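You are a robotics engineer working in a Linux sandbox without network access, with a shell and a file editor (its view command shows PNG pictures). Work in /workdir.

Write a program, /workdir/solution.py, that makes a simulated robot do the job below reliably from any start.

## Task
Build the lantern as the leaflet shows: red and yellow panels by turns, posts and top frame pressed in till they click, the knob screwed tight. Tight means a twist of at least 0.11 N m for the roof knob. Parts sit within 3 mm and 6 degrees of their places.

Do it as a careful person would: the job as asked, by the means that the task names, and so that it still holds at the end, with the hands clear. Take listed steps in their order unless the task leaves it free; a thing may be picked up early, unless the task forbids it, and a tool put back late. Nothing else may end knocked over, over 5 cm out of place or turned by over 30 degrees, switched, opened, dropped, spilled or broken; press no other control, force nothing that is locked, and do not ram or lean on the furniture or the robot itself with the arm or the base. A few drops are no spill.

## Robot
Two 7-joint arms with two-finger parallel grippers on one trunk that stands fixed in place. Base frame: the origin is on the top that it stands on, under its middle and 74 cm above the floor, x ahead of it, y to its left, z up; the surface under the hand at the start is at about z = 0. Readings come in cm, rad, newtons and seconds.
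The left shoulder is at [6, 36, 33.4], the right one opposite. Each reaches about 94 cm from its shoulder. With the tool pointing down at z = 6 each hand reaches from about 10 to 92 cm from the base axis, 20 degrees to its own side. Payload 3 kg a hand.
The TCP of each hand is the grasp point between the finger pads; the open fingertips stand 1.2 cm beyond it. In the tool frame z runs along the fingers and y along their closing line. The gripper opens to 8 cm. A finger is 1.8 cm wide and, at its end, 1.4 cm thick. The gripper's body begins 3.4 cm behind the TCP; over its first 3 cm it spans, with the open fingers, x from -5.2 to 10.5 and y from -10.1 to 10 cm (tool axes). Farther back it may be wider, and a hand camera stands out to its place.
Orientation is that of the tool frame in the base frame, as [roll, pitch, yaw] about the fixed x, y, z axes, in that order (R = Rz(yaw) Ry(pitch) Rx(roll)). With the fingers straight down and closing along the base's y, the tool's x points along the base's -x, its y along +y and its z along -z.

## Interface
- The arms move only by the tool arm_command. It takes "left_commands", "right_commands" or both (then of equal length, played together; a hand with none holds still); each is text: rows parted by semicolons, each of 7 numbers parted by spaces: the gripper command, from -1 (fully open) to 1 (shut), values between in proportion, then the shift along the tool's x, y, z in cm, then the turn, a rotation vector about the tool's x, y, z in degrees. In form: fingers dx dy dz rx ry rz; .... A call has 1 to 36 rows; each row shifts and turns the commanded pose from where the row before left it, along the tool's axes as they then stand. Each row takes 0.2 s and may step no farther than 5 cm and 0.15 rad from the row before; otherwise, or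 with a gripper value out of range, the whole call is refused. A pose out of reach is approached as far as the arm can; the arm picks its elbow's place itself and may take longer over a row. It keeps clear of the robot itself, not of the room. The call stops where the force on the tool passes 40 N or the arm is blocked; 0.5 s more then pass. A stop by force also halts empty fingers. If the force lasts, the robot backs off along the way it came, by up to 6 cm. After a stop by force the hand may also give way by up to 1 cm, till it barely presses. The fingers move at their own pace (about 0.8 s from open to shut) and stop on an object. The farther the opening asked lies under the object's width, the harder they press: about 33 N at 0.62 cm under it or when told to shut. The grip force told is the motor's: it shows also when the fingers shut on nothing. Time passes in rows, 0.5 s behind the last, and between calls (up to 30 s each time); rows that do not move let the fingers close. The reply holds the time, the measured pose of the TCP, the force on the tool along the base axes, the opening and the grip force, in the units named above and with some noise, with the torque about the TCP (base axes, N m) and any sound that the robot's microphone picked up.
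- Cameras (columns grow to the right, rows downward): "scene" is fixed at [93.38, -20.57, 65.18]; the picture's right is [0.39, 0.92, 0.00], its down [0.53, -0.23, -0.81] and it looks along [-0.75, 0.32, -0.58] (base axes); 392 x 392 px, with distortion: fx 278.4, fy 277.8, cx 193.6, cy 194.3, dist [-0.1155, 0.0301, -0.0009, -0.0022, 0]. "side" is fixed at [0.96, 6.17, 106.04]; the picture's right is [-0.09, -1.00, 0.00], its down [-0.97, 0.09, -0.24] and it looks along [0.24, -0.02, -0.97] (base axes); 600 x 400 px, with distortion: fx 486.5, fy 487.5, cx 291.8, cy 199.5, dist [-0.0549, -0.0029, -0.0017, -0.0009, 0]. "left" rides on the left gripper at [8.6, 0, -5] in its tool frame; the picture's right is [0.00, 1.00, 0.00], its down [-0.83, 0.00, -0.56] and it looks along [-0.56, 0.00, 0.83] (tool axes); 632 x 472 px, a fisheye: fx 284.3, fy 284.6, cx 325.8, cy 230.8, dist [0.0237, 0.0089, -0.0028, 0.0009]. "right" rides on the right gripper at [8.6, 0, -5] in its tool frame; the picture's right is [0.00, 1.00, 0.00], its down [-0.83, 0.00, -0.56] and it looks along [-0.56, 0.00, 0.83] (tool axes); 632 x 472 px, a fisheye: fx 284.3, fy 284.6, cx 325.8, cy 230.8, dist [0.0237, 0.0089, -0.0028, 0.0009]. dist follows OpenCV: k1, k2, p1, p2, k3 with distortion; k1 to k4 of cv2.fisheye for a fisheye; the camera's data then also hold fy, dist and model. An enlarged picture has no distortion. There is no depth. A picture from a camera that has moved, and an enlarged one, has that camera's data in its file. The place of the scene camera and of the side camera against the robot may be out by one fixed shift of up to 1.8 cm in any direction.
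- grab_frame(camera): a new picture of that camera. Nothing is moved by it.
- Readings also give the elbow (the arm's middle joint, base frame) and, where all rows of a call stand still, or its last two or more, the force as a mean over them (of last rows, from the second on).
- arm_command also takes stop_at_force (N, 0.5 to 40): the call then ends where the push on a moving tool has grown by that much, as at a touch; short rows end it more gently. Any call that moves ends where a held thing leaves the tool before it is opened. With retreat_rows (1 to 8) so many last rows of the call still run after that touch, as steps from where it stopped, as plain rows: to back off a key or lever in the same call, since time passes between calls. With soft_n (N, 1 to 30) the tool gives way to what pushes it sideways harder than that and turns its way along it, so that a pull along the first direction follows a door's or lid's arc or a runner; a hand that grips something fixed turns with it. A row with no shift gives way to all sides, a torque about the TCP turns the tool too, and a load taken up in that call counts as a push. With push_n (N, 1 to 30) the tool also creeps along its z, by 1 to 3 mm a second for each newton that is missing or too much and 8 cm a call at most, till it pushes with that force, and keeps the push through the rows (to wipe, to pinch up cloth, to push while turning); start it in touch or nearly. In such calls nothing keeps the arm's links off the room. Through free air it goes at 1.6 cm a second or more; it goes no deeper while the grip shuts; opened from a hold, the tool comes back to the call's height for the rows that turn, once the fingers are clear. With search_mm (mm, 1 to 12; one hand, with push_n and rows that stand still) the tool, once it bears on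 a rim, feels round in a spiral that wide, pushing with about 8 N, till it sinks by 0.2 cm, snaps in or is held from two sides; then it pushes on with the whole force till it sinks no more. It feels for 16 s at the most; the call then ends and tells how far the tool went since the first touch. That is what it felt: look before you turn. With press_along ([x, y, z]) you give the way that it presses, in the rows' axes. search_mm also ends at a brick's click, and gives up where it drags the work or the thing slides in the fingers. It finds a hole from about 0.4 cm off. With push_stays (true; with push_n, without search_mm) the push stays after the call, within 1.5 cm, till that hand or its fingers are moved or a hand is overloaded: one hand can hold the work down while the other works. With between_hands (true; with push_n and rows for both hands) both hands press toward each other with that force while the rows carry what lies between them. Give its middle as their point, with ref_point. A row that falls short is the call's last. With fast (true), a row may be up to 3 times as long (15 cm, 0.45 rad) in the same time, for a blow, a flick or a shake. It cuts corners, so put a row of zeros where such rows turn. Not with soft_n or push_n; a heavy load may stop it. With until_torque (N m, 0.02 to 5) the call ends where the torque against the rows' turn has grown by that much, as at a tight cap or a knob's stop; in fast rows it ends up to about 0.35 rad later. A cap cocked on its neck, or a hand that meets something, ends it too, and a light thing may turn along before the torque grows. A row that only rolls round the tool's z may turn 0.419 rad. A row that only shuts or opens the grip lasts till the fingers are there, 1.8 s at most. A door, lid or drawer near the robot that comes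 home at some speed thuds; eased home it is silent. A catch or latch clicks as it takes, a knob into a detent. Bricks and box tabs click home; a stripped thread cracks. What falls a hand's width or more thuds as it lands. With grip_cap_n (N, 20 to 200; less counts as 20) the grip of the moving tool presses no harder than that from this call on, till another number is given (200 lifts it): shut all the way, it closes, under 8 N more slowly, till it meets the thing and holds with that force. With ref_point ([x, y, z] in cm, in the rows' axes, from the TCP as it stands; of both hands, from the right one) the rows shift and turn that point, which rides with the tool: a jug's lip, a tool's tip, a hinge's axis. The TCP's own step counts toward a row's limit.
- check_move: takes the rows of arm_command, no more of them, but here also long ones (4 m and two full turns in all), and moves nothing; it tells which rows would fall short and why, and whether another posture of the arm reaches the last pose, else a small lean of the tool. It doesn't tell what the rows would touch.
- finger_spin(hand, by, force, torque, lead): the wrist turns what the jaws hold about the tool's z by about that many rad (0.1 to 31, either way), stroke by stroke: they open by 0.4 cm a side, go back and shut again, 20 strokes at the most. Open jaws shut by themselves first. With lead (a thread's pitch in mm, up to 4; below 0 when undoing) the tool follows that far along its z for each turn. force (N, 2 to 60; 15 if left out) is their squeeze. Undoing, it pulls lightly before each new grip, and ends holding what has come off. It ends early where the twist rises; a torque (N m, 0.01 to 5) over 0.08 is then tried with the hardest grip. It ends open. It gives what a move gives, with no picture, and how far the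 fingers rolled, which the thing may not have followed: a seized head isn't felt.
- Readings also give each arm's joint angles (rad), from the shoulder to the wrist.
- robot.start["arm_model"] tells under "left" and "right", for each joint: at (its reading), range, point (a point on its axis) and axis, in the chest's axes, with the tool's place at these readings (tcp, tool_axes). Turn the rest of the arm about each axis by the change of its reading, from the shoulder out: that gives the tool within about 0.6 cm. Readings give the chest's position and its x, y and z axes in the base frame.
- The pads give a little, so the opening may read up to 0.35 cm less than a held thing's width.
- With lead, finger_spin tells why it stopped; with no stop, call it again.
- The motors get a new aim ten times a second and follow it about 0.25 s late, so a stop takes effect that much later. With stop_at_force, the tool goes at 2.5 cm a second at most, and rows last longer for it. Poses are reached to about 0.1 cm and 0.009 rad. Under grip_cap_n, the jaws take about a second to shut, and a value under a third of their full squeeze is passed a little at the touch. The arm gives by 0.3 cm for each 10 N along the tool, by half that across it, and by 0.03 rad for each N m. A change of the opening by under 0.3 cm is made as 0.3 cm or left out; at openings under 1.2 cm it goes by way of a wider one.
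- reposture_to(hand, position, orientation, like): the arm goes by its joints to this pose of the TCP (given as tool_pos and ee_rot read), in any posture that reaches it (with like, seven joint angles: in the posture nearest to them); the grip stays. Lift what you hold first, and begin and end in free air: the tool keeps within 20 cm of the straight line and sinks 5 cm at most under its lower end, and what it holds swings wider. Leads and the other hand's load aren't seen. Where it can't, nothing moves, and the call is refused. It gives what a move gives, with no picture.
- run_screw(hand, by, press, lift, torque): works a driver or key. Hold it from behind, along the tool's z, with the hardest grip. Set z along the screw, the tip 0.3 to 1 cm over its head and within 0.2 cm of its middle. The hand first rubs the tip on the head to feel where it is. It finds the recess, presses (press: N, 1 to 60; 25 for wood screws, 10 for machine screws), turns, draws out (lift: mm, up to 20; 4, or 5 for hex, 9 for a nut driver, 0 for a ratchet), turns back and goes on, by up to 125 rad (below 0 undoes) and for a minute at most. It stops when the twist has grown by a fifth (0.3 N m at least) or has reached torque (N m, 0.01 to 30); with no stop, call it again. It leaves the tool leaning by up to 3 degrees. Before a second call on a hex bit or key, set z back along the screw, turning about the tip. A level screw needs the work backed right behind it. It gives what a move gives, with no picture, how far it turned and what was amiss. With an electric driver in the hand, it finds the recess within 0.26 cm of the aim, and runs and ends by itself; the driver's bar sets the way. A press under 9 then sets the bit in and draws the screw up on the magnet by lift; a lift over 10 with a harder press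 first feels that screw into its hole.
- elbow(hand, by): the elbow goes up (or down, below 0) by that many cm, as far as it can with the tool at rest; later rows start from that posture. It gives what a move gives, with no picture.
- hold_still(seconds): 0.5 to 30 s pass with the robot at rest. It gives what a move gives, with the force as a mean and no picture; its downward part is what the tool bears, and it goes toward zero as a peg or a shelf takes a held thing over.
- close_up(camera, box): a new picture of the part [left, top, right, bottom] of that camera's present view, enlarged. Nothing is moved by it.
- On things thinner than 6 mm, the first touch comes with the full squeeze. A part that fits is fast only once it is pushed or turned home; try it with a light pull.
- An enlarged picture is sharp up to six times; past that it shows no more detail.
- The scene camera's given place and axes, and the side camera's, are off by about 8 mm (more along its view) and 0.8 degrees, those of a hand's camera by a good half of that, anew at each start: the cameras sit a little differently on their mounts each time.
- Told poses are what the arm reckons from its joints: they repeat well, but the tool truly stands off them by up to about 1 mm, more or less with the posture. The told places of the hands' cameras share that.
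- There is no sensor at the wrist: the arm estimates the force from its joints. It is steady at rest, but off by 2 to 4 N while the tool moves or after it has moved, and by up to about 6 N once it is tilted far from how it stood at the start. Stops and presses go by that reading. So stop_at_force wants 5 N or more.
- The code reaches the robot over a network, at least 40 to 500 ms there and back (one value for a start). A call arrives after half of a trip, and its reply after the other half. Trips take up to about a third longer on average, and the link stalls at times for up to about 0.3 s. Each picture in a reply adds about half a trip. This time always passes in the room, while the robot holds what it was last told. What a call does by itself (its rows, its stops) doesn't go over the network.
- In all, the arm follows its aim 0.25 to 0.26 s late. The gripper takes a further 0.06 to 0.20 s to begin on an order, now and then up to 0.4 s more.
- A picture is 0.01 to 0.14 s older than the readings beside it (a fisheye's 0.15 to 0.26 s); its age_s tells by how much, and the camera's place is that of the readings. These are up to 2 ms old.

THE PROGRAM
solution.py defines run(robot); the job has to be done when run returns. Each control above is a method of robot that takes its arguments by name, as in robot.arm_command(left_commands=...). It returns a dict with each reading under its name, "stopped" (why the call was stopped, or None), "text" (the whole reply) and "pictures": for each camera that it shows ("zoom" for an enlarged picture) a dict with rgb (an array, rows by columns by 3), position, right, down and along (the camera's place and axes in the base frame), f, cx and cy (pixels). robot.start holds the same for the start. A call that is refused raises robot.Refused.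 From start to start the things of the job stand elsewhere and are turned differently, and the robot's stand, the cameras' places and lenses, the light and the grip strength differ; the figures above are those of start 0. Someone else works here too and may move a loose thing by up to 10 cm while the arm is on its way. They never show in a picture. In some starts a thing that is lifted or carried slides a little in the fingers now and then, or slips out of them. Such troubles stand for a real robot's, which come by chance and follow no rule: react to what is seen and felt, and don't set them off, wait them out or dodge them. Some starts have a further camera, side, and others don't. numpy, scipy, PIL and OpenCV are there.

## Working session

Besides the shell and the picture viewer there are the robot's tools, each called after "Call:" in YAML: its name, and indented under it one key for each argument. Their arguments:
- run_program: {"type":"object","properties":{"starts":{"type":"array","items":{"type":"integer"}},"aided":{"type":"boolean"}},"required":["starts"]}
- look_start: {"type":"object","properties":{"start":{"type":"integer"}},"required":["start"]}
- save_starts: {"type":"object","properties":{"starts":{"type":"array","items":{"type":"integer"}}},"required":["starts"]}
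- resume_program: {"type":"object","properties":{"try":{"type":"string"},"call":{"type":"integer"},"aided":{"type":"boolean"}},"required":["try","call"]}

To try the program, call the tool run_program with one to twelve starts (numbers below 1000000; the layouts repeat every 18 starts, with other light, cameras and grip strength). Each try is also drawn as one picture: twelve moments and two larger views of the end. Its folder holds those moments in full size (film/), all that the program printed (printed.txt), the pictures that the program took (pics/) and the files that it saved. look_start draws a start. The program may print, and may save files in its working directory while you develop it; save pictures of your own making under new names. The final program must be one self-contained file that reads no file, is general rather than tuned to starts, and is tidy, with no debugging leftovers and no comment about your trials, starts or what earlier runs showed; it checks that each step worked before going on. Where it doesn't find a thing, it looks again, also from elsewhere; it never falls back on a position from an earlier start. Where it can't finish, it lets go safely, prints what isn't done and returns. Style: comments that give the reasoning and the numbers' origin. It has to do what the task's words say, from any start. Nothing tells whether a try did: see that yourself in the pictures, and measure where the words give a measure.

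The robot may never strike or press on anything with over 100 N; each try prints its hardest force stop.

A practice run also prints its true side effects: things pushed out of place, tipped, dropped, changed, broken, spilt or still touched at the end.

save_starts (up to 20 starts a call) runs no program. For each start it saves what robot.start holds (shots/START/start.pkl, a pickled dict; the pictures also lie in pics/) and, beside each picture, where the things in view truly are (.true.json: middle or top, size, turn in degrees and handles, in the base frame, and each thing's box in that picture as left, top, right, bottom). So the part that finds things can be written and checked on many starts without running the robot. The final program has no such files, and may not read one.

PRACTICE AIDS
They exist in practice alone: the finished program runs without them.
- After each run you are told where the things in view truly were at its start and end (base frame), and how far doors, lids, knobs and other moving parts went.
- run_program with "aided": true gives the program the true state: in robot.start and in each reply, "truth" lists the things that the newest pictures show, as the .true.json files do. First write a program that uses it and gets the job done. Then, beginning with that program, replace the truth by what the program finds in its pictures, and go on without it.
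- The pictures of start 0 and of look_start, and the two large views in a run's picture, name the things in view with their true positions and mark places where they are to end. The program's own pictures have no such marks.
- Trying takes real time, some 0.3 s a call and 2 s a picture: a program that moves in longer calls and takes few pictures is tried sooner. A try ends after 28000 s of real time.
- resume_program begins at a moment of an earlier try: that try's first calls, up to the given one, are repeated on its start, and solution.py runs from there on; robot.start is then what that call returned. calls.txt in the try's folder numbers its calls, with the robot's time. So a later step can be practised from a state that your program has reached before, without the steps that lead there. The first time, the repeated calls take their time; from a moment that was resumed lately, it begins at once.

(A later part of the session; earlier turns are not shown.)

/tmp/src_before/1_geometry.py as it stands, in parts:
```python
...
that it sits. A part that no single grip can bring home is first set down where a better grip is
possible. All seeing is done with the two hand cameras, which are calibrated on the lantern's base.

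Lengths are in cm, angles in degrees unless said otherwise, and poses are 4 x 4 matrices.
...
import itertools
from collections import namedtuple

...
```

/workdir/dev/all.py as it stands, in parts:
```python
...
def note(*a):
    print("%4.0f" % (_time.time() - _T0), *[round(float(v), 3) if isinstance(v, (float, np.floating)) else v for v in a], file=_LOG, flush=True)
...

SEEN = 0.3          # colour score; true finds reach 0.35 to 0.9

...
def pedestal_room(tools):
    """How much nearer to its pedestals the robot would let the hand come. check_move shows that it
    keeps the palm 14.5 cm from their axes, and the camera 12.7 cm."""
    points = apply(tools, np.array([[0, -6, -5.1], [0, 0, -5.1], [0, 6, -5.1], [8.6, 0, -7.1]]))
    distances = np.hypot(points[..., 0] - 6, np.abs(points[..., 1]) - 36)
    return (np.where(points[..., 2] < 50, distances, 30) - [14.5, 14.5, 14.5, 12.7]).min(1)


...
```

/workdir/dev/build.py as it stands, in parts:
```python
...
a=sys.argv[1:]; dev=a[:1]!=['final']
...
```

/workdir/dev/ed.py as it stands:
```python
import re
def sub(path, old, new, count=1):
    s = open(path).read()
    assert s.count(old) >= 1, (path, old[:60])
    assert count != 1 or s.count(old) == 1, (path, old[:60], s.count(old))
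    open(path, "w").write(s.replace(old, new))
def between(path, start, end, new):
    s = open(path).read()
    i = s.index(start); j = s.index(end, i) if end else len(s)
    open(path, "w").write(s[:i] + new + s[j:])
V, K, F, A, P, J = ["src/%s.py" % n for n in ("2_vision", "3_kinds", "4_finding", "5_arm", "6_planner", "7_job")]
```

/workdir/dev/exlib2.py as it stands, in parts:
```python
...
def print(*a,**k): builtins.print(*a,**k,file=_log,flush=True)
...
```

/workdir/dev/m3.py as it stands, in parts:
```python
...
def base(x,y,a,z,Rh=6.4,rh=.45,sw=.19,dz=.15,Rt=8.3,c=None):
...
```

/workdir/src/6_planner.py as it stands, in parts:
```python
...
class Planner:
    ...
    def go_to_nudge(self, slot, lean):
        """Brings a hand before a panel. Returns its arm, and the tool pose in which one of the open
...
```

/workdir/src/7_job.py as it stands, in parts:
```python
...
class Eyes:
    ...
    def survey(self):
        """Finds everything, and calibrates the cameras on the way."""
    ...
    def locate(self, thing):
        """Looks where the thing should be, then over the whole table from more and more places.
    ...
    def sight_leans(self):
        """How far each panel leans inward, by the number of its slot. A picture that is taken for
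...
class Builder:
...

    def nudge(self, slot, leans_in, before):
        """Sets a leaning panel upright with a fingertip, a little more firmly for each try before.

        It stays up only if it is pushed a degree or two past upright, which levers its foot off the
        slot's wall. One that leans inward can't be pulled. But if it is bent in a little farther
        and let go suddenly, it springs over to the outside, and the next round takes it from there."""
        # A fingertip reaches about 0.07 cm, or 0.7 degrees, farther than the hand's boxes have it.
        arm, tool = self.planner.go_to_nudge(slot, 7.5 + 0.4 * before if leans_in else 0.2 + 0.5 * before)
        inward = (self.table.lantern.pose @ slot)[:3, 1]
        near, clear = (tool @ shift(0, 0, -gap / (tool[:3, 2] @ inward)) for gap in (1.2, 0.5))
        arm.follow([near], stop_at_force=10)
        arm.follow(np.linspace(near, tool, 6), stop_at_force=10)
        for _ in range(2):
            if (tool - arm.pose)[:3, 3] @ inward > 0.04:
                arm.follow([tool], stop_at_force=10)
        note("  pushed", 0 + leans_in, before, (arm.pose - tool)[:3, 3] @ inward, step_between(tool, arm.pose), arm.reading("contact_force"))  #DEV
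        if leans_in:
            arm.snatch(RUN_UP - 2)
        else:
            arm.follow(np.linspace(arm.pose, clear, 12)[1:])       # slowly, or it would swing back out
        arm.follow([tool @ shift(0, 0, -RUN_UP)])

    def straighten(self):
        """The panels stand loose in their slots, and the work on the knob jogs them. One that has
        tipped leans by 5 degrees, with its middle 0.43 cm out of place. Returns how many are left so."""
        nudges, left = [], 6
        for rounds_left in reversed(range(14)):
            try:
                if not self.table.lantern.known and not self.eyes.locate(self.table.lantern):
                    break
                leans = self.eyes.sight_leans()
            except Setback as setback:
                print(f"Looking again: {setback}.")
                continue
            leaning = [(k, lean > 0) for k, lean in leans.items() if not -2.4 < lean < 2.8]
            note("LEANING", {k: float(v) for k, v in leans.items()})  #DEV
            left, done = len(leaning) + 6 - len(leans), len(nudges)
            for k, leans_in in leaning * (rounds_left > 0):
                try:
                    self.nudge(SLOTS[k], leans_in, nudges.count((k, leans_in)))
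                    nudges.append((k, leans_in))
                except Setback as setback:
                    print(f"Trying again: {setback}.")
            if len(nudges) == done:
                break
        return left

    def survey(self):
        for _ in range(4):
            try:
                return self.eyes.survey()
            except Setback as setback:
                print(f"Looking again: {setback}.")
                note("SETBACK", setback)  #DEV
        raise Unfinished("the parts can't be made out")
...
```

```bash
cd /workdir; sed -n 370,600p src/6_planner.py
```

```text
            slant = np.abs(tools[:, 2, 1])
            fits = np.flatnonzero((lift < 1.4) & (slant < (0.75 if kind.period else 0.35)) & (tools[:, 2, 2] < 0.1))
            fits = fits[hand_gaps(tools[fits], opening, thing.spheres) > 0.1]
            if not len(fits):
                continue
            gaps = [hand_gaps(np.array([backed(tool, distance) for tool in tools[fits]]), opening, obstacles)
                    for distance in (2.0, 4.5, LOOK_DISTANCE)]
            on_the_way = crowding(np.min(gaps, axis=0), 0.15, 0.6)
            for arm in self.arms:
                costs = np.full(len(tools), np.inf)
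                costs[fits] = self.costs(arm, tools[fits], opening, obstacles) + on_the_way
                costs += grip.cost + 5 * lift + 5 * slant + abs(slew) / 12 + 0.3 * (arm not in self.busy)
                for row in np.arange(len(tools)).reshape(len(tilts), -1):
                    found += [(costs[k], Way(arm, tools[k], inverse(tools[k]) @ turned, grip.width, opening, None, None))
                              for k in row[np.argsort(costs[row])[:4]] if np.isfinite(costs[k])]
        return found

    def goals(self, thing, seats):
        """Where the thing may go: groups of (cost, pose, seat), the cheapest first in each.
        Setting it down for a new grip costs extra."""
        kind, extra = thing.kind, 6.0 + 6 * thing.set_down
        spots = self.free_spots(thing) if kind.small else []
        upright = self.stand_goals(thing) if kind in self.table.stands else self.upright_goals(thing, spots)
        # A panel is laid down again only once it can then be stood up.
        lying = [] if seats and self.at_rack_end(thing) else self.lying_goals(thing, spots)
        groups = [[(extra + cost, pose, None) for cost, pose in sorted(group, key=lambda goal: goal[0])]
                  for group in (upright, lying)]
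        return [group for group in ([(0.0, self.table.lantern.pose @ seat, seat) for seat in seats], *groups) if group]

    def at_rack_end(self, thing):
        """A panel that lies flat is stood up by a hand that leans far, and that has room only at
        the rack's far end. Returns what stands there, if the thing is such a panel."""
        if isinstance(thing.kind, Panel) and not self.table.racked(thing):
            end = max(self.table.stands[thing.kind], key=lambda stand: stand[0, 3])
            return next((other for other in self.table.things if self.table.racked(other)
                         and length(other.pose[:3, 3] - end[:3, 3]) < 1.2), None)
        return None

    def stand_goals(self, thing):
        """The rack's free places. Those farthest from the robot leave the most grips open."""
        stands, others = sorted(self.table.stands[thing.kind], key=lambda stand: -stand[0, 3]), self.table.spheres()
        if self.table.racked(thing) and any(other.pose[2, 2] < 0.9 for other in self.table.of(RED) + self.table.of(YELLOW)):
            del stands[0]       # kept for the fallen panel
        free = [stand for stand in stands if sphere_gap(moved_balls(stand, thing.kind.spheres), others) > 0.3]
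        return [(0.7 * k, stand) for k, stand in enumerate(free)]

    def upright_goals(self, thing, spots):
        """Standing it on a free spot is of use if it doesn't stand now, or stands elsewhere. The
        knob rights itself from 20 degrees, as it would tip only from 33."""
        leans = [(0, 0)] + [(lean, yaw) for lean in (10, 20) for yaw in ALL_ROUND if thing.kind is KNOB]
        return [(lean / 10, shift(*spot) @ shift(0, 0, 0.86 * np.sin(np.radians(lean))) @ turn("z", yaw) @ turn("y", lean))
                for spot in spots if thing.pose[2, 2] < 0.9 or length((spot - thing.middle)[:2]) > 10
                for lean, yaw in leans]

    def lying_goals(self, thing, spots):
        """What is upside down has to lie first; anything else is laid down only as a last resort.
        It is laid so that a hand that leans over its top end by 45 degrees can take it up again."""
        kind, rise = thing.kind, thing.pose[2, 2]
        if rise > 0.9 and kind not in self.table.stands:
            return []
        poses = [shift(*spot) @ turn("z", yaw) @ kind.centred(rest)
                 for spot in spots for yaw in range(0, 360, 30) for rest in kind.rests[1:]]
        poses = [pose for pose in poses if length(pose[:3, 3] - thing.pose[:3, 3]) > 4 or pose[:3, 2] @ thing.pose[:3, 2] < 0.7]
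        if not poses:
            return []
        tools = np.array([shift(*(pose @ kind.grips[0].frame)[:2, 3], max(pose[2, 3], self.table.floor(pose[None, :3, 3])[0] + 1.6))
                          @ downward(heading(pose[:3, 2]), 45) for pose in poses])
        obstacles, rack = self.obstacles(thing), self.table.stands.get(kind)
        costs = np.min([self.costs(arm, tools, 5.6, obstacles) for arm in self.arms
                        if not rack or arm.side * rack[0][1, 3] > 0], axis=0)       # the one that reaches the rack
        costs += 4 if rise < -0.5 else 10 + 8 * max(rise, 0)
        return [(cost, pose) for cost, pose in zip(costs, poses)
                if np.isfinite(cost) and sphere_gap(moved_balls(pose, kind.spheres), obstacles) > 1]

    def free_spots(self, thing):
        """The roomiest flat spot before each arm and between the two, not so near to an arm that
        its elbow would have to fold."""
        spots = self.table.spots((16, 47), (-54, 55), 3)
        spots = spots[length(np.abs(spots[:, :2]) - self.arms[0].shoulder[:2]) > 30]
        obstacles = self.obstacles(thing)
        room = cdist(spots[:, :2], obstacles[:, :2]) - obstacles[:, 3]
        merit = np.minimum(room.min(1), 7) + 0.3 * np.minimum(room[:, obstacles[:, 2] > 3].min(1), 20)
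        merit -= 0.05 * length(np.abs(spots[:, :2]) - (40, 25))
        best = [np.argmax(np.where(np.abs(spots[:, 1] - y) <= 18, merit, -np.inf)) for y in (-36, 0, 36)]
        return [spots[k] for k in best if room[k].min() > 4]

    def places(self, thing, way, goals):
        """The way completed by each of the best goals of a group, with their costs."""
        kind, options = thing.kind, []
        spins = np.array([turn("z", spin) for spin in range(0, 360, kind.period or 15)])
        for cost, pose, seat in goals:
            # The jaws have to open level, or one of them would shove the part.
            slant = np.abs((pose @ spins @ inverse(way.hold))[:, 2, 1])
            level = slant < min(0.2, slant.min() + 0.03)
            options += [(cost, pose @ spin, None if seat is None else seat @ spin) for spin in spins[level]]
        if not options:
            return []
        poses = np.array([pose for _, pose, _ in options])
        tools = poses @ inverse(way.hold)
        # The fingertips have to stay above the top. A part that is laid down may fall the last bit.
        lift = np.maximum(0, 0.1 + self.table.floor(tools[:, :3, 3]) - lowest(tools, way.width))
        poses[:, 2, 3] += lift
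        costs = self.costs(way.arm, poses @ inverse(way.hold), max(1.4, way.width + 2 * FINGER_ROOM), self.obstacles(thing))
        costs += [cost for cost, _, _ in options] + np.where(lift > 1.1 * (poses[:, 2, 2] < 0.5), np.inf, 3 * lift)
        if kind is KNOB and options[0][2] is not None:
            costs[tools[:, 2, 2] > -0.996] = np.inf       # it is screwed on by turning about the tool's axis
        return [(costs[k], way._replace(goal=poses[k], seat=options[k][2]))
                for k in np.argsort(costs)[:4] if np.isfinite(costs[k])]

    def approach(self, thing, way):
        """A path to the way's pick that the robot confirms, or None."""
        self.use(way.arm)
        paths = (path + [backed(way.tool, LOOK_DISTANCE), way.tool]
                 for path in self.routes(way.arm, way.arm.pose, self.lookout(thing, way)))
        return next((path for path in paths if way.arm.reaches(path)), None)

    def delivers(self, thing, way, approach):
        """Whether the robot can go on from the end of the approach to the way's goal."""
        tool = way.goal @ inverse(way.hold)
        paths = self.routes(way.arm, approach[-1], raised(tool, thing.kind.fitting.hover), (thing, way))
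        return any(way.arm.reaches([*approach, *path, tool]) for path in paths)

    def choose(self, thing, seats):
        """The cheapest way to move the thing that the robot confirms, or None. Goals are worked out
        only for the picks that come to the front of the queue."""
        groups, order = self.goals(thing, seats), itertools.count()
        queue = [(cost + goals[0][0], next(order), 0, way, goals) for cost, way in self.picks(thing) for goals in groups]
        heapq.heapify(queue)
        refused = []        # tool poses that the robot can't reach; those like them are put off
        while queue and len(refused) < 40:
            cost, _, delay, way, goals = heapq.heappop(queue)
            arm, ends = way.arm, [way.tool] + ([] if way.goal is None else [way.goal @ inverse(way.hold)])
            apart = [unlikeness(end, pose) for other, pose in refused + 3 * thing.failed if other is arm for end in ends]
            doubt = 0.7 * sum(gap < 0.45 for gap in apart)
            if min(apart, default=1) < 1e-6:
                continue
            if doubt > delay:
                heapq.heappush(queue, (cost + doubt - delay, next(order), doubt, way, goals))
            elif way.goal is None:
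                for extra, whole in self.places(thing, way, goals):
                    heapq.heappush(queue, (cost - goals[0][0] + extra, next(order), delay, whole, None))
            else:
                approach = self.approach(thing, way)
                if approach and self.delivers(thing, way, approach):
                    note("WAY", round(cost, 1), arm.name, describe(way.tool), "->", describe(ends[1]), way.seat is not None, way.width)  #DEV
                    return way
                note(" way?", round(cost, 1), arm.name, describe(way.tool), "->", describe(ends[1]), bool(approach), arm.link.readings["text"][:170])  #DEV
                refused.append((arm, ends[bool(approach)]))
        return None

    def in_the_way(self, thing):
        """A small part that has to move before the thing can, or None."""
        others = [other for other in self.table.things if other is not thing and other.kind.small]
        options = []
        for cost, way in sorted(self.picks(thing, *others), key=lambda option: option[0])[:80]:
            path = np.array([backed(way.tool, distance) for distance in (0, 3.5, LOOK_DISTANCE)])
            blocking = [other for other in others if hand_gaps(path, way.opening, other.spheres).min() < 0.7]
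            if blocking:
                options.append((cost + 5 * len(blocking), way, blocking))
        for _, way, blocking in sorted(options, key=lambda option: option[0])[:20]:
            if self.approach(thing, way):
                return min(blocking, key=lambda other: length(other.middle - thing.middle))
        return None

    def drag_steps(self, thing):
        """Level steps for a fallen part, the best first, with their costs: for what the part would
        run into, and for how hard it would be to take where it ends, however it has turned by then."""
        steps = np.vstack([circle(distance, 0, 16) for distance in (4, 7, 11, 15)])
        obstacles, along = self.obstacles(thing), heading(thing.pose[:3, 2])
        ends = (thing.middle + steps) * [1, 1, 0]
        ends[:, 2] = self.table.floor(ends) + 1.6
        tools = np.array([shift(*end) @ downward(along + swing + flip, pitch) for end in ends
                          for swing in (-25, 25) for flip in (0, 180) for pitch in (0, 45)])
        grips = np.min([self.costs(arm, tools, 5.6, obstacles) for arm in self.arms], axis=0)
        costs = np.minimum(grips.reshape(len(steps), 2, -1).min(2), 10).mean(1) + 0.15 * length(steps)
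        near = np.vstack([obstacles, PEDESTALS])
        near = near[length(near[:, :3] - thing.middle) < 32]
        touch = min(0, sphere_gap(thing.spheres, near))
        for k, step in enumerate(steps):
            gaps = [sphere_gap(thing.spheres + np.r_[part * step, 0], near)
                    for part in np.linspace(0, 1, 1 + int(length(step)))[1:]]
            costs[k] += 2 * np.maximum(0, touch - np.array(gaps)).sum() ** 0.5
        costs += thing.stuck * RANDOM.random(len(steps))        # so that what failed isn't just repeated
        return [(costs[k], steps[k]) for k in np.argsort(costs)[:10]]

    def choose_drag(self, thing):
        """The arm, the tool's pose on the thing and the step by which to drag it, or None."""
        # The fingertips go on its middle line, as they would tip it and slide off at an edge.
        spheres, points = thing.spheres, apply(thing.pose, np.outer([0.35, 0.7, 1, 1.3, 1.65], thing.kind.middle))
        for point in points:
            point[2] = spheres[length(spheres[:, :2] - point[:2]) < 1.0, 2:].sum(1).max(initial=point[2])
        tools = np.array([shift(*point) @ downward(yaw, pitch) @ shift(0.9 * np.sign(pitch), 0, -1.2)
                          for point in points for yaw in range(0, 360, 15) for pitch in (0, 25, 45, 60)])
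        obstacles = self.obstacles(thing)
        free = hand_gaps(np.array([backed(tool, LOOK_DISTANCE) for tool in tools]), OPEN, obstacles) > 0.3
        tools = tools[free & (hand_gaps(shift(0, 0, 2) @ tools, 0, thing.spheres) > 0.2)]
        options, steps = [], self.drag_steps(thing)
        for arm in self.arms:
            costs = self.costs(arm, tools, 0, obstacles)
            best = [k for k in np.argsort(costs)[:60] if np.isfinite(costs[k])]
            for cost, step in steps if best else ():
                later = np.max([self.costs(arm, shift(*part * step) @ tools[best], 0, obstacles)
                                for part in (0.25, 0.5, 0.75, 1)], axis=0)
                # Taken by its leading end, it trails behind the fingers.
                lead = (apply(tools[best], 1.2 * UP[None])[:, 0] - thing.middle) @ unit(step)
                totals = cost + 0.5 * np.maximum(costs[best], later) + 0.3 * np.abs(lead - 2)
                options += [(totals[k], arm, tools[best[k]], step) for k in np.argsort(totals)[:3]]
        for cost, arm, tool, step in sorted(options, key=lambda option: option[0])[:20]:
            self.use(arm)
            end = shift(*step) @ tool
            if np.isfinite(cost) and any(arm.reaches([*path, tool, end, backed(end, LOOK_DISTANCE)])
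                                         for path in self.routes(arm, arm.pose, backed(tool, LOOK_DISTANCE))):
                note("DRAG", round(cost, 1), arm.name, describe(tool), step)  #DEV
                return arm, tool, step
        return None

    def still_fits(self, thing, way):
        """Whether the hand has room at the goal with the hold as it has turned out."""
        tool = way.goal @ inverse(way.hold)
        return np.isfinite(self.costs(way.arm, tool[None], way.width + 0.4, self.obstacles(thing))[0])

    def choose_again(self, thing, way, seats):
        """A new goal for a thing that has shifted in the fingers."""
        options = [option for goals in self.goals(thing, seats) for option in self.places(thing, way, goals)]
        for _, whole in sorted(options, key=lambda option: option[0]):
            if self.delivers(thing, whole, [way.arm.pose]):
                return whole
        return None
```

```bash
cd /workdir; sed -n 1,248p src/7_job.py
```

```text
# ------------------------------------------------------------------------------------------------
# Looking
# ------------------------------------------------------------------------------------------------

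CONFIRMED = 0.45    # share of edges; true fits reach 0.65 to 0.95
CERTAIN = 0.78      # no false fit reaches this share

# How far a part may be off in the fingers (tool axes; cm, rad) if it has stayed put, and if it has slid.
STAYED = np.r_[0.12, 0.06, 0.1, np.radians([0.4, 1.2, 1.5])]
SLID = np.r_[0.5, 0.06, 0.7, np.radians([0.4, 6, 4])]
# Tool poses (x, y, z, yaw) from which the left camera overlooks the table; the right one's are
# their mirror images. The first three are always taken; the others serve a wider search.
OUTLOOKS = [(38, 34, 36, -15), (38, 29, 36, -90), (34, 24, 36, -175),
            (52, 44, 32, -170), (29, 54, 34, -10), (32, 10, 30, -180), (52, 14, 36, -150)]


class Eyes:
    """Finds and measures things with the hand cameras, and keeps the table up to date."""

    def __init__(self, arms, table, planner):
        self.arms, self.table, self.planner = arms, table, planner

    def robot_parts(self, arm):
        """What of the robot may stand in this arm's pictures, besides its own fingers."""
        return np.vstack([PEDESTALS, MAST] + [other.spheres for other in self.arms if other is not arm])

    def glance(self, arm, load=NO_BALLS):
        view = arm.glance(np.vstack([self.robot_parts(arm), load]))
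        if arm.table is not None:
            view.colours = colour_maps(view, arm.table)
        return view

    def zoom(self, arm, spheres, margin=0.5):
        corners = spheres[:, None, :3] + (spheres[:, None, 3:] + margin) * np.vstack([np.eye(3), -np.eye(3)])
        view = arm.zoom(corners.reshape(-1, 3), self.robot_parts(arm))
        view.colours = colour_maps(view, arm.table)
        return view

    def measure(self, kind, pose, views, sigma, without, load=NO_BALLS, frame=None):
        """Fits a pose, leaving out the edges that the load and all things but one hide."""
        spheres = np.vstack([self.table.spheres(without), load])
        spheres = spheres[length(spheres[:, :3] - pose[:3, 3]) < 35] * [1, 1, 1, 0.85]
        found, fit = fit_pose(kind, pose, views, sigma, spheres, frame)
        overlay(kind, pose, found, fit, views, sigma, spheres, "" if frame is None else "framed")  #DEV
        return found, fit

    def outlook(self, arm, x, y, z, yaw):
        self.planner.go(arm, shift(x, y * arm.side, z) @ downward(yaw * arm.side))
        arm.rest()
        return self.glance(arm)

    def survey(self):
        """Finds everything, and calibrates the cameras on the way."""
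        for arm in self.arms:
            arm.follow([raised(arm.pose, max(0, 37 - arm.pose[2, 3]))])
        views = {}
        for arm in self.arms:
            views[arm] = [self.outlook(arm, *place) for place in OUTLOOKS[:3]]
            arm.table = table_chroma(views[arm])
            for view in views[arm]:
                view.colours = colour_maps(view, arm.table)
        every = [view for arm in self.arms for view in views[arm]]
        self.find_large_things(every)
        for arm in reversed(self.arms):
            self.calibrate(arm)
            for view in views[arm]:
                view.remount(arm.mount)
        base = self.table.lantern.pose
        self.find_large_things(every)
        self.table.lantern.pose, self.table.lantern.known = base, True
        self.table.read_racks(every)
        for kind in (HOLDER, KNOB, CANDLE):
            pose, score = self.table.find(kind, every, rests=kind.rests[:2 if kind is KNOB else 1])
            note("found", kind.name, describe(pose), score)  #DEV
            self.table.things.append(Thing(kind, pose))

    def find_large_things(self, views):
        """The trays lie to either side and the leaflet at the back, all squarely to the robot."""
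        self.table.things, square, base = [], (-10, 0, 10), Lantern()
        for kind, area, yaws in ((TRAY, [(15, 55), (0, 55)], square), (TRAY, [(15, 55), (-55, 0)], square),
                                 (LEAFLET, [(50, 90), (-30, 30)], square), (ROOF, Table.AREA, None),
                                 (base, Table.AREA, None), (FRAME, Table.AREA, None)):
            pose, score = self.table.find(kind, views, area, kind.rests[:1], yaws)
            note("found", kind.name, describe(pose), score)  #DEV
            if score < SEEN / 2:
                raise Setback(f"the {kind.name} wasn't found")
            self.table.things.append(Thing(kind, pose, known=kind in (TRAY, LEAFLET)))
        self.table.lantern = self.table.of(base)[0]

    def calibrate(self, arm):
        """Finds how the camera truly sits on the hand, from the base seen from four sides.

        The base's height is known. A mount error moves the base's apparent place round with the
        hand's yaw, and the far picture tells an error of angle from one of place."""
        base, views, apparent = self.table.lantern, [], []
        for yaw, height, aside in ((-180, 20, (2, 0)), (-90, 14, (0, 0)), (-90, 34, (0, 22)), (0, 17, (-3, 0))):
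            x, y = base.pose[:2, 3]
            self.planner.go(arm, shift(x + aside[0], y + aside[1] * arm.side, height) @ downward(yaw * arm.side))
            arm.rest()
            view = self.zoom(arm, base.spheres, 1.5)
            pose, _ = self.table.search(BASE, [view], base).refine(base.pose[None], spread(0.8, 0.5, 0, 3))
            pose, fit = self.measure(BASE, pose, [view], spread(0.4, 0.8, 0.5, 2), base)
            if fit.share < CONFIRMED:
                raise Setback("the base isn't where it was seen")
            views.append(view)
            apparent.append(pose)

        def placing(values, view):
            return (inverse(view.told @ nudged(np.eye(4), values[:6]))
                    @ nudged(base.pose, [*values[6:8], 0, 0, 0, values[8]]))

        def misses(values):
            holes = circle(6, 2.25, 6)
            return np.concatenate([values / doubt] + [
                (view.pixels(apply(placing(values, view), holes)) - view.project(apply(pose, holes))).ravel()
                for view, pose in zip(views, apparent)])

        doubt = np.r_[spread(0.6, 0.6, 0.5, 0.5), 2, 2, 0.1]
        rough = least_squares(misses, np.zeros(9)).x
        fit = fit_edges(BASE, views, lambda step, view: placing(rough + step, view),
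                        np.r_[spread(0.1, 0.1, 0.25, 0.25), 0.1, 0.1, 0.01])
        values = rough + fit.step
        note("mount", arm.name, values, fit.share, fit.doubt)  #DEV
        if fit.share < 0.65:
            raise Setback("the base moved while the camera was calibrated")
        arm.mount = values[:6]
        base.pose = nudged(base.pose, [*values[6:8], 0, 0, 0, values[8]])

    def inspect(self, thing):
        """Measures a thing from two sides, or more if need be, and notes whether it is there.
        Returns the whole pictures."""
        wholes, zooms = [], []
        for _ in range(4):
            arm = self.planner.go_and_see(thing, wholes)
            arm.rest()
            if self.table.racked(thing) and not wholes and self.sight_loose(arm, thing):
                break
            wholes.append(self.glance(arm))
            if self.table.seek(thing, wholes, around(thing.middle)):
                search = CloseSearch(thing, wholes, self.table)
                candidates = search.candidates()
                thing.found_at(candidates[0][0])
                zooms.append(self.zoom(arm, thing.spheres, 2.0))
                enough = CERTAIN if len(zooms) == 2 else 0.65
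                if len(zooms) > 1 and self.identify(thing, zooms, search, candidates) > enough:
                    break
            elif len(wholes) > 1:       # from one side alone, it may be hidden or edge-on
                break
        return wholes

    def identify(self, thing, zooms, search, candidates):
        """Finds how the thing lies. Colours leave some of that open, so the likely poses are tried
        on the edges in turn. Returns the share of them that the pictures confirm."""
        kind, fits = thing.kind, []

        def merit(entry):
            # A part seldom comes to stand on its head.
            pose, fit = entry
            return fit.count * fit.share * (1 if pose[2, 2] > -0.5 else 0.85)

        for start, sigma in candidates:
            middle = shift(*Thing(kind, start).middle)
            fits += [self.measure(kind, start @ twin, zooms, sigma, thing, frame=middle)
                     for twin in (STANDING, *kind.twins)]
            pose, fit = max(fits, key=merit)
            if fit.share > CERTAIN:
                break
        thing.found_at(pose)
        thing.known = fit.share > CONFIRMED and search.scores(pose[None])[0] > SEEN
        note("identify", kind.name, describe(pose), fit.share, search.scores(pose[None])[0], "#%d" % _N[0])  #DEV
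        return fit.share

    def locate(self, thing):
        """Looks where the thing should be, then over the whole table from more and more places.
        Returns whether it was found."""
        places = [(arm, place) for place in OUTLOOKS for arm in self.arms]
        places.sort(key=lambda entry: entry[0].side * thing.middle[1] < 0)
        if thing.perch is not None and self.sight_perched(thing):
            return True
        views = self.inspect(thing)
        while places and not thing.known:
            views += [self.outlook(arm, *place) for arm, place in places[:3]]
            del places[:3]
            if self.table.seek(thing, views, Table.AREA):
                views += self.inspect(thing)
        return thing.known

    def sight_perched(self, thing):
        """Whether a part that fell over its seat has stayed there, in it or askew on it."""
        kind, seated, fallen, wholes, zooms = thing.kind, thing.perch, thing.pose, [], []
        thing.pose = seated
        for _ in range(2):
            arm = self.planner.go_and_see(thing, wholes)
            arm.rest()
            wholes.append(self.glance(arm))
            zooms.append(self.zoom(arm, thing.spheres, 2.0 if kind.small else 5.0))
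        search = self.table.search(kind, wholes, thing, self.table.lantern)
        starts = [seated, raised(seated, kind.fitting.depth)]
        starts += [search.refine(starts[1][None], spread(2, 1, 10, 15), 10)[0] for _ in range(3)]
        pose, fit = max((self.measure(Upper(kind, kind.fitting.depth * kind.small), start, zooms, spread(0.3, 0.3, 3, 3), thing)
                         for start in starts), key=lambda entry: entry[1].share * entry[1].count)
        note("perched", kind.name, describe(pose), fit.share, fit.count)  #DEV
        thing.known, thing.perch = fit.share > 0.65 and fit.count > 30, None
        thing.pose = pose if thing.known else fallen
        return thing.known

    def sight_loose(self, arm, thing):
        """Takes the thing's pose as this arm's own camera has it; returns whether it is there."""
        kind = thing.kind
        view = self.zoom(arm, thing.spheres, 1.0)
        if self.table.racked(thing):
            # It can lean a little in its stand, a panel only sideways.
            sigma = np.r_[0.35, 0.35, 0.05, np.radians([1.5, 0.3 if kind.period else 1.5, 1.5])]
            pose, fit = self.measure(Upper(kind, 1.7), thing.pose, [view], sigma, thing)
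        else:
            pose, fit = self.measure(kind, thing.pose, [view], spread(0.25, 0.05, 0.5, 2), thing)
        thing.known = fit.share > CONFIRMED
        if thing.known:
            thing.pose = pose
        return thing.known

    def sight_hold(self, arm, thing, hold, doubtful):
        """The held part's pose in the tool frame. The jaws centre it, but it may have slid along
        them. From the hand's own camera a slide can look like a tilt, so when in doubt the other
        hand's camera looks too."""
        kind, tool = thing.kind, arm.pose
        held = Thing(kind, tool @ hold)
        views = [self.zoom(arm, held.spheres)]
        pose, fit = self.measure(kind, held.pose, views, STAYED, thing, frame=tool)
        if fit.share < CERTAIN or doubtful:
            views = [self.zoom(arm, held.spheres, 2.0)] + self.sight_from_beside(arm, held)
            fits = [self.measure(kind, held.pose, views, STAYED, thing, frame=tool)]
            fits += [self.measure(kind, raised(held.pose, -drop), views, SLID, thing, frame=tool) for drop in (0, 1.5)]
            slid = max(fits[1:], key=lambda entry: entry[1].share)
            pose, _ = slid if slid[1].share > max(fits[0][1].share + 0.05, CONFIRMED) else fits[0]
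        return inverse(tool) @ pose

    def sight_from_beside(self, holder, thing):
        """The other hand's picture of a held thing, in a list; that is empty if it can't get one."""
        try:
            arm = self.planner.go_and_see(thing, holder=holder)
            arm.rest()
            views = [self.zoom(arm, thing.spheres, 2.5)]
        except Setback:
            views = []
        self.planner.use(holder)
        return views
```

```bash
cd /workdir; cat > /tmp/e.py <<'EOF'
exec(open("dev/ed.py").read())
G="src/1_geometry.py"
sub(G,'''possible. All seeing is done with the two hand cameras, which are calibrated on the lantern's base.
''','''possible. The panels stand loose in their slots, so at the end those that lean are nudged upright.
All seeing is done with the two hand cameras, which are calibrated on the lantern's base.
''')
sub(G,'from collections import namedtuple','from collections import Counter, namedtuple')
sub(F,'SEEN = 0.3          # colour score; true finds reach 0.35 to 0.9','SEEN = 0.3          # colour score; a thing that is there scores from 0.35 (half hidden) to 0.9')
sub(J,'CONFIRMED = 0.45    # share of edges; true fits reach 0.65 to 0.95','CONFIRMED = 0.45    # share of edges; in the right pose, light and shade leave 0.65 to 0.95 of them')
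sub(J,'CERTAIN = 0.78      # no false fit reaches this share','CERTAIN = 0.78      # more than a wrong pose can gather from neighbouring edges')
sub(A,'''    """How much nearer to its pedestals the robot would let the hand come. check_move shows that it
    keeps the palm 14.5 cm from their axes, and the camera 12.7 cm."""''','''    """How much nearer to its pedestals the robot would let the hand come. Its own guard keeps the
    palm 14.5 cm from their axes, and the camera 12.7 cm."""''')
between(J,'    def nudge(self, slot, leans_in, before):','        inward = (self.table.lantern.pose @ slot)[:3, 1]','''    def nudge(self, slot, leans_in, firmness):
        """Sets a leaning panel upright with a fingertip; each step of firmness is about 0.05 cm.

        It stays up only if it is pushed a degree or two past upright, which levers its foot off the
        slot's wall. One that leans inward can't be pulled. But if it is bent in a little farther
        and let go suddenly, it springs over to the outside, and the next round takes it from there."""
        # A fingertip reaches about 0.07 cm, or 0.7 degrees, farther than the hand's boxes have it.
        arm, tool = self.planner.go_to_nudge(slot, 7.5 + 0.4 * firmness if leans_in else 0.2 + 0.5 * firmness)
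''')
sub(J,'note("  pushed", 0 + leans_in, before,','note("  pushed", 0 + leans_in, firmness,')
between(J,'    def straighten(self):','    def survey(self):\n        for _ in range(4):','''    def straighten(self):
        """The panels stand loose in their slots, and the work on the knob jogs them. One that has
        tipped leans by 5 degrees, with its middle 0.43 cm out of place; the 0.3 cm that are allowed
        are reached at 3.3 degrees. Returns how many panels aren't known to be within that."""
        firmness, last, left = Counter(), {}, len(SLOTS)
        for rounds_left in reversed(range(14)):
            try:
                if not self.table.lantern.known and not self.eyes.locate(self.table.lantern):
                    break
                leans = self.eyes.sight_leans()
            except Setback as setback:
                print(f"Looking again: {setback}.")
                continue
            # An outward lean is easy to mend, so less of it is let pass.
            leaning = {k: lean > 0 for k, lean in leans.items() if not -2.4 < lean < 2.8}
            note("LEANING", {k: float(v) for k, v in leans.items()})  #DEV
            left = len(SLOTS) - len(leans) + len(leaning)
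            if not leaning or not rounds_left:
                break
            for k, leans_in in leaning.items():
                if k in last:
                    # Its last nudge was too weak if it leans as before, and too firm if the other way.
                    before = last.pop(k)
                    firmness[k, before] += 1 if before == leans_in else -1
                try:
                    self.nudge(SLOTS[k], leans_in, min(firmness[k, leans_in], 5))
                    last[k] = leans_in
                except Setback as setback:
                    print(f"Trying again: {setback}.")
        return left

''')
EOF
python3 /tmp/e.py; python3 dev/build.py final; awk 'length>120{print FILENAME":"FNR": "length}' solution.py | wc -l;  awk 'length>120{print FNR": "$0}' solution.py; wc -l solution.py
cat > dev/unused.py <<'EOF'
import ast,re,sys
src=open("solution.py").read(); tree=ast.parse(src)
names=set()
for n in ast.walk(tree):
    if isinstance(n,(ast.FunctionDef,ast.ClassDef)): names.add(n.name)
    if isinstance(n,ast.Name) and isinstance(n.ctx,ast.Store): names.add(n.id)
    if isinstance(n,ast.Attribute) and isinstance(n.ctx,ast.Store): names.add(n.attr)
loads=set(n.id for n in ast.walk(tree) if isinstance(n,ast.Name) and isinstance(n.ctx,ast.Load))|set(n.attr for n in ast.walk(tree) if isinstance(n,ast.Attribute) and isinstance(n.ctx,ast.Load))
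print("never loaded:",sorted(names-loads))
for f in ast.walk(tree):
    if isinstance(f,ast.FunctionDef):
        st={n.id for n in ast.walk(f) if isinstance(n,ast.Name) and isinstance(n.ctx,ast.Store)}|{a.arg for a in f.args.args}
        ld={n.id for n in ast.walk(f) if isinstance(n,ast.Name) and isinstance(n.ctx,ast.Load)}
        u=st-ld-{"_","self"}
        if u: print(f.name,f.lineno,u)
EOF
python3 dev/unused.py
```

```text
2652 lines
21
554:     spare_grips = grips([6.5, 4.0, 1.5], 0.3, (0, 180), 2.0) + grips([8.3, 7.0, 5.5, 4.0, 2.5, 1.0], 4.4, (90, 270), 3.0)
576:                              line([-1.8, y * np.sign(eye[2]), 0], [1.8, y * np.sign(eye[2]), 0], -UP, OFF_DARK_RIM, 14)])
900:             [point - self.guess] + [view.project(point) - border.mean(0) for view, border in self.borders]), self.guess).x
1029:         return pose[2, 2] > 0.97 and any(length(stand[:3, 3] - pose[:3, 3]) < 1.2 for stand in self.stands.get(kind, ()))
1050: PEDESTALS = np.vstack([balls(lattice([6], [-36, 36], np.arange(3, 36, 4)), 8.0), balls(lattice([1], [-36, 36], [3, 8]), 8.0),
1403:         strain += crowding(pedestal_room(tools[keep]), -0.2, 2.5) + crowding(hand_gaps(tools[keep], width, PEDESTALS), 0.3, 1.5)
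1458:             hang = max(end[2, 3] - apply(end @ way.hold, thing.kind.spheres[:, :3])[:, 2].min() for end in (start, goal))
1498:             if path[-1][2, 3] > min(start[2, 3] - 0.1, 12) and self.room_along(path, load) > least and arm.reaches(path):
1663:             costs = np.max([self.costs(arm, tools @ shift(0, 0, -back), OPEN, obstacles) for back in (0, RUN_UP)], axis=0)
1708:                     found += [(costs[k], Way(arm, tools[k], inverse(tools[k]) @ turned, grip.width, opening, None, None))
1736:         if self.table.racked(thing) and any(other.pose[2, 2] < 0.9 for other in self.table.of(RED) + self.table.of(YELLOW)):
1745:         return [(lean / 10, shift(*spot) @ shift(0, 0, 0.86 * np.sin(np.radians(lean))) @ turn("z", yaw) @ turn("y", lean))
1757:         poses = [pose for pose in poses if length(pose[:3, 3] - thing.pose[:3, 3]) > 4 or pose[:3, 2] @ thing.pose[:3, 2] < 0.7]
1760:         tools = np.array([shift(*(pose @ kind.grips[0].frame)[:2, 3], max(pose[2, 3], self.table.floor(pose[None, :3, 3])[0] + 1.6))
1797:         costs = self.costs(way.arm, poses @ inverse(way.hold), max(1.4, way.width + 2 * FINGER_ROOM), self.obstacles(thing))
1821:         queue = [(cost + goals[0][0], next(order), 0, way, goals) for cost, way in self.picks(thing) for goals in groups]
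1827:             apart = [unlikeness(end, pose) for other, pose in refused + 3 * thing.failed if other is arm for end in ends]
2116:         pose, fit = max((self.measure(Upper(kind, kind.fitting.depth * kind.small), start, zooms, spread(0.3, 0.3, 3, 3), thing)
2198:         view = self.zoom(arm, np.vstack([moved_balls(pose, POST.spheres) for kind, pose in lantern.pieces if kind is POST]), 1.5)
2219:                 if k not in leans and 30 < angle_between(-panel[:3, 1], (views[-1].eye - panel[:3, 3]) * [1, 1, 0]) < 62:
2458:             gained, stopped = arm.roll(min(degrees, arm.roll_room()), pace, 3, push_n=PUSH, soft_n=GIVE, until_torque=TWIST)
2652 solution.py
never loaded: ['LIFT', '_']
outline 460 {'eye'}
facing 464 {'poses', 'eyes'}
outline 588 {'eye'}
survey 1972 {'score'}
```

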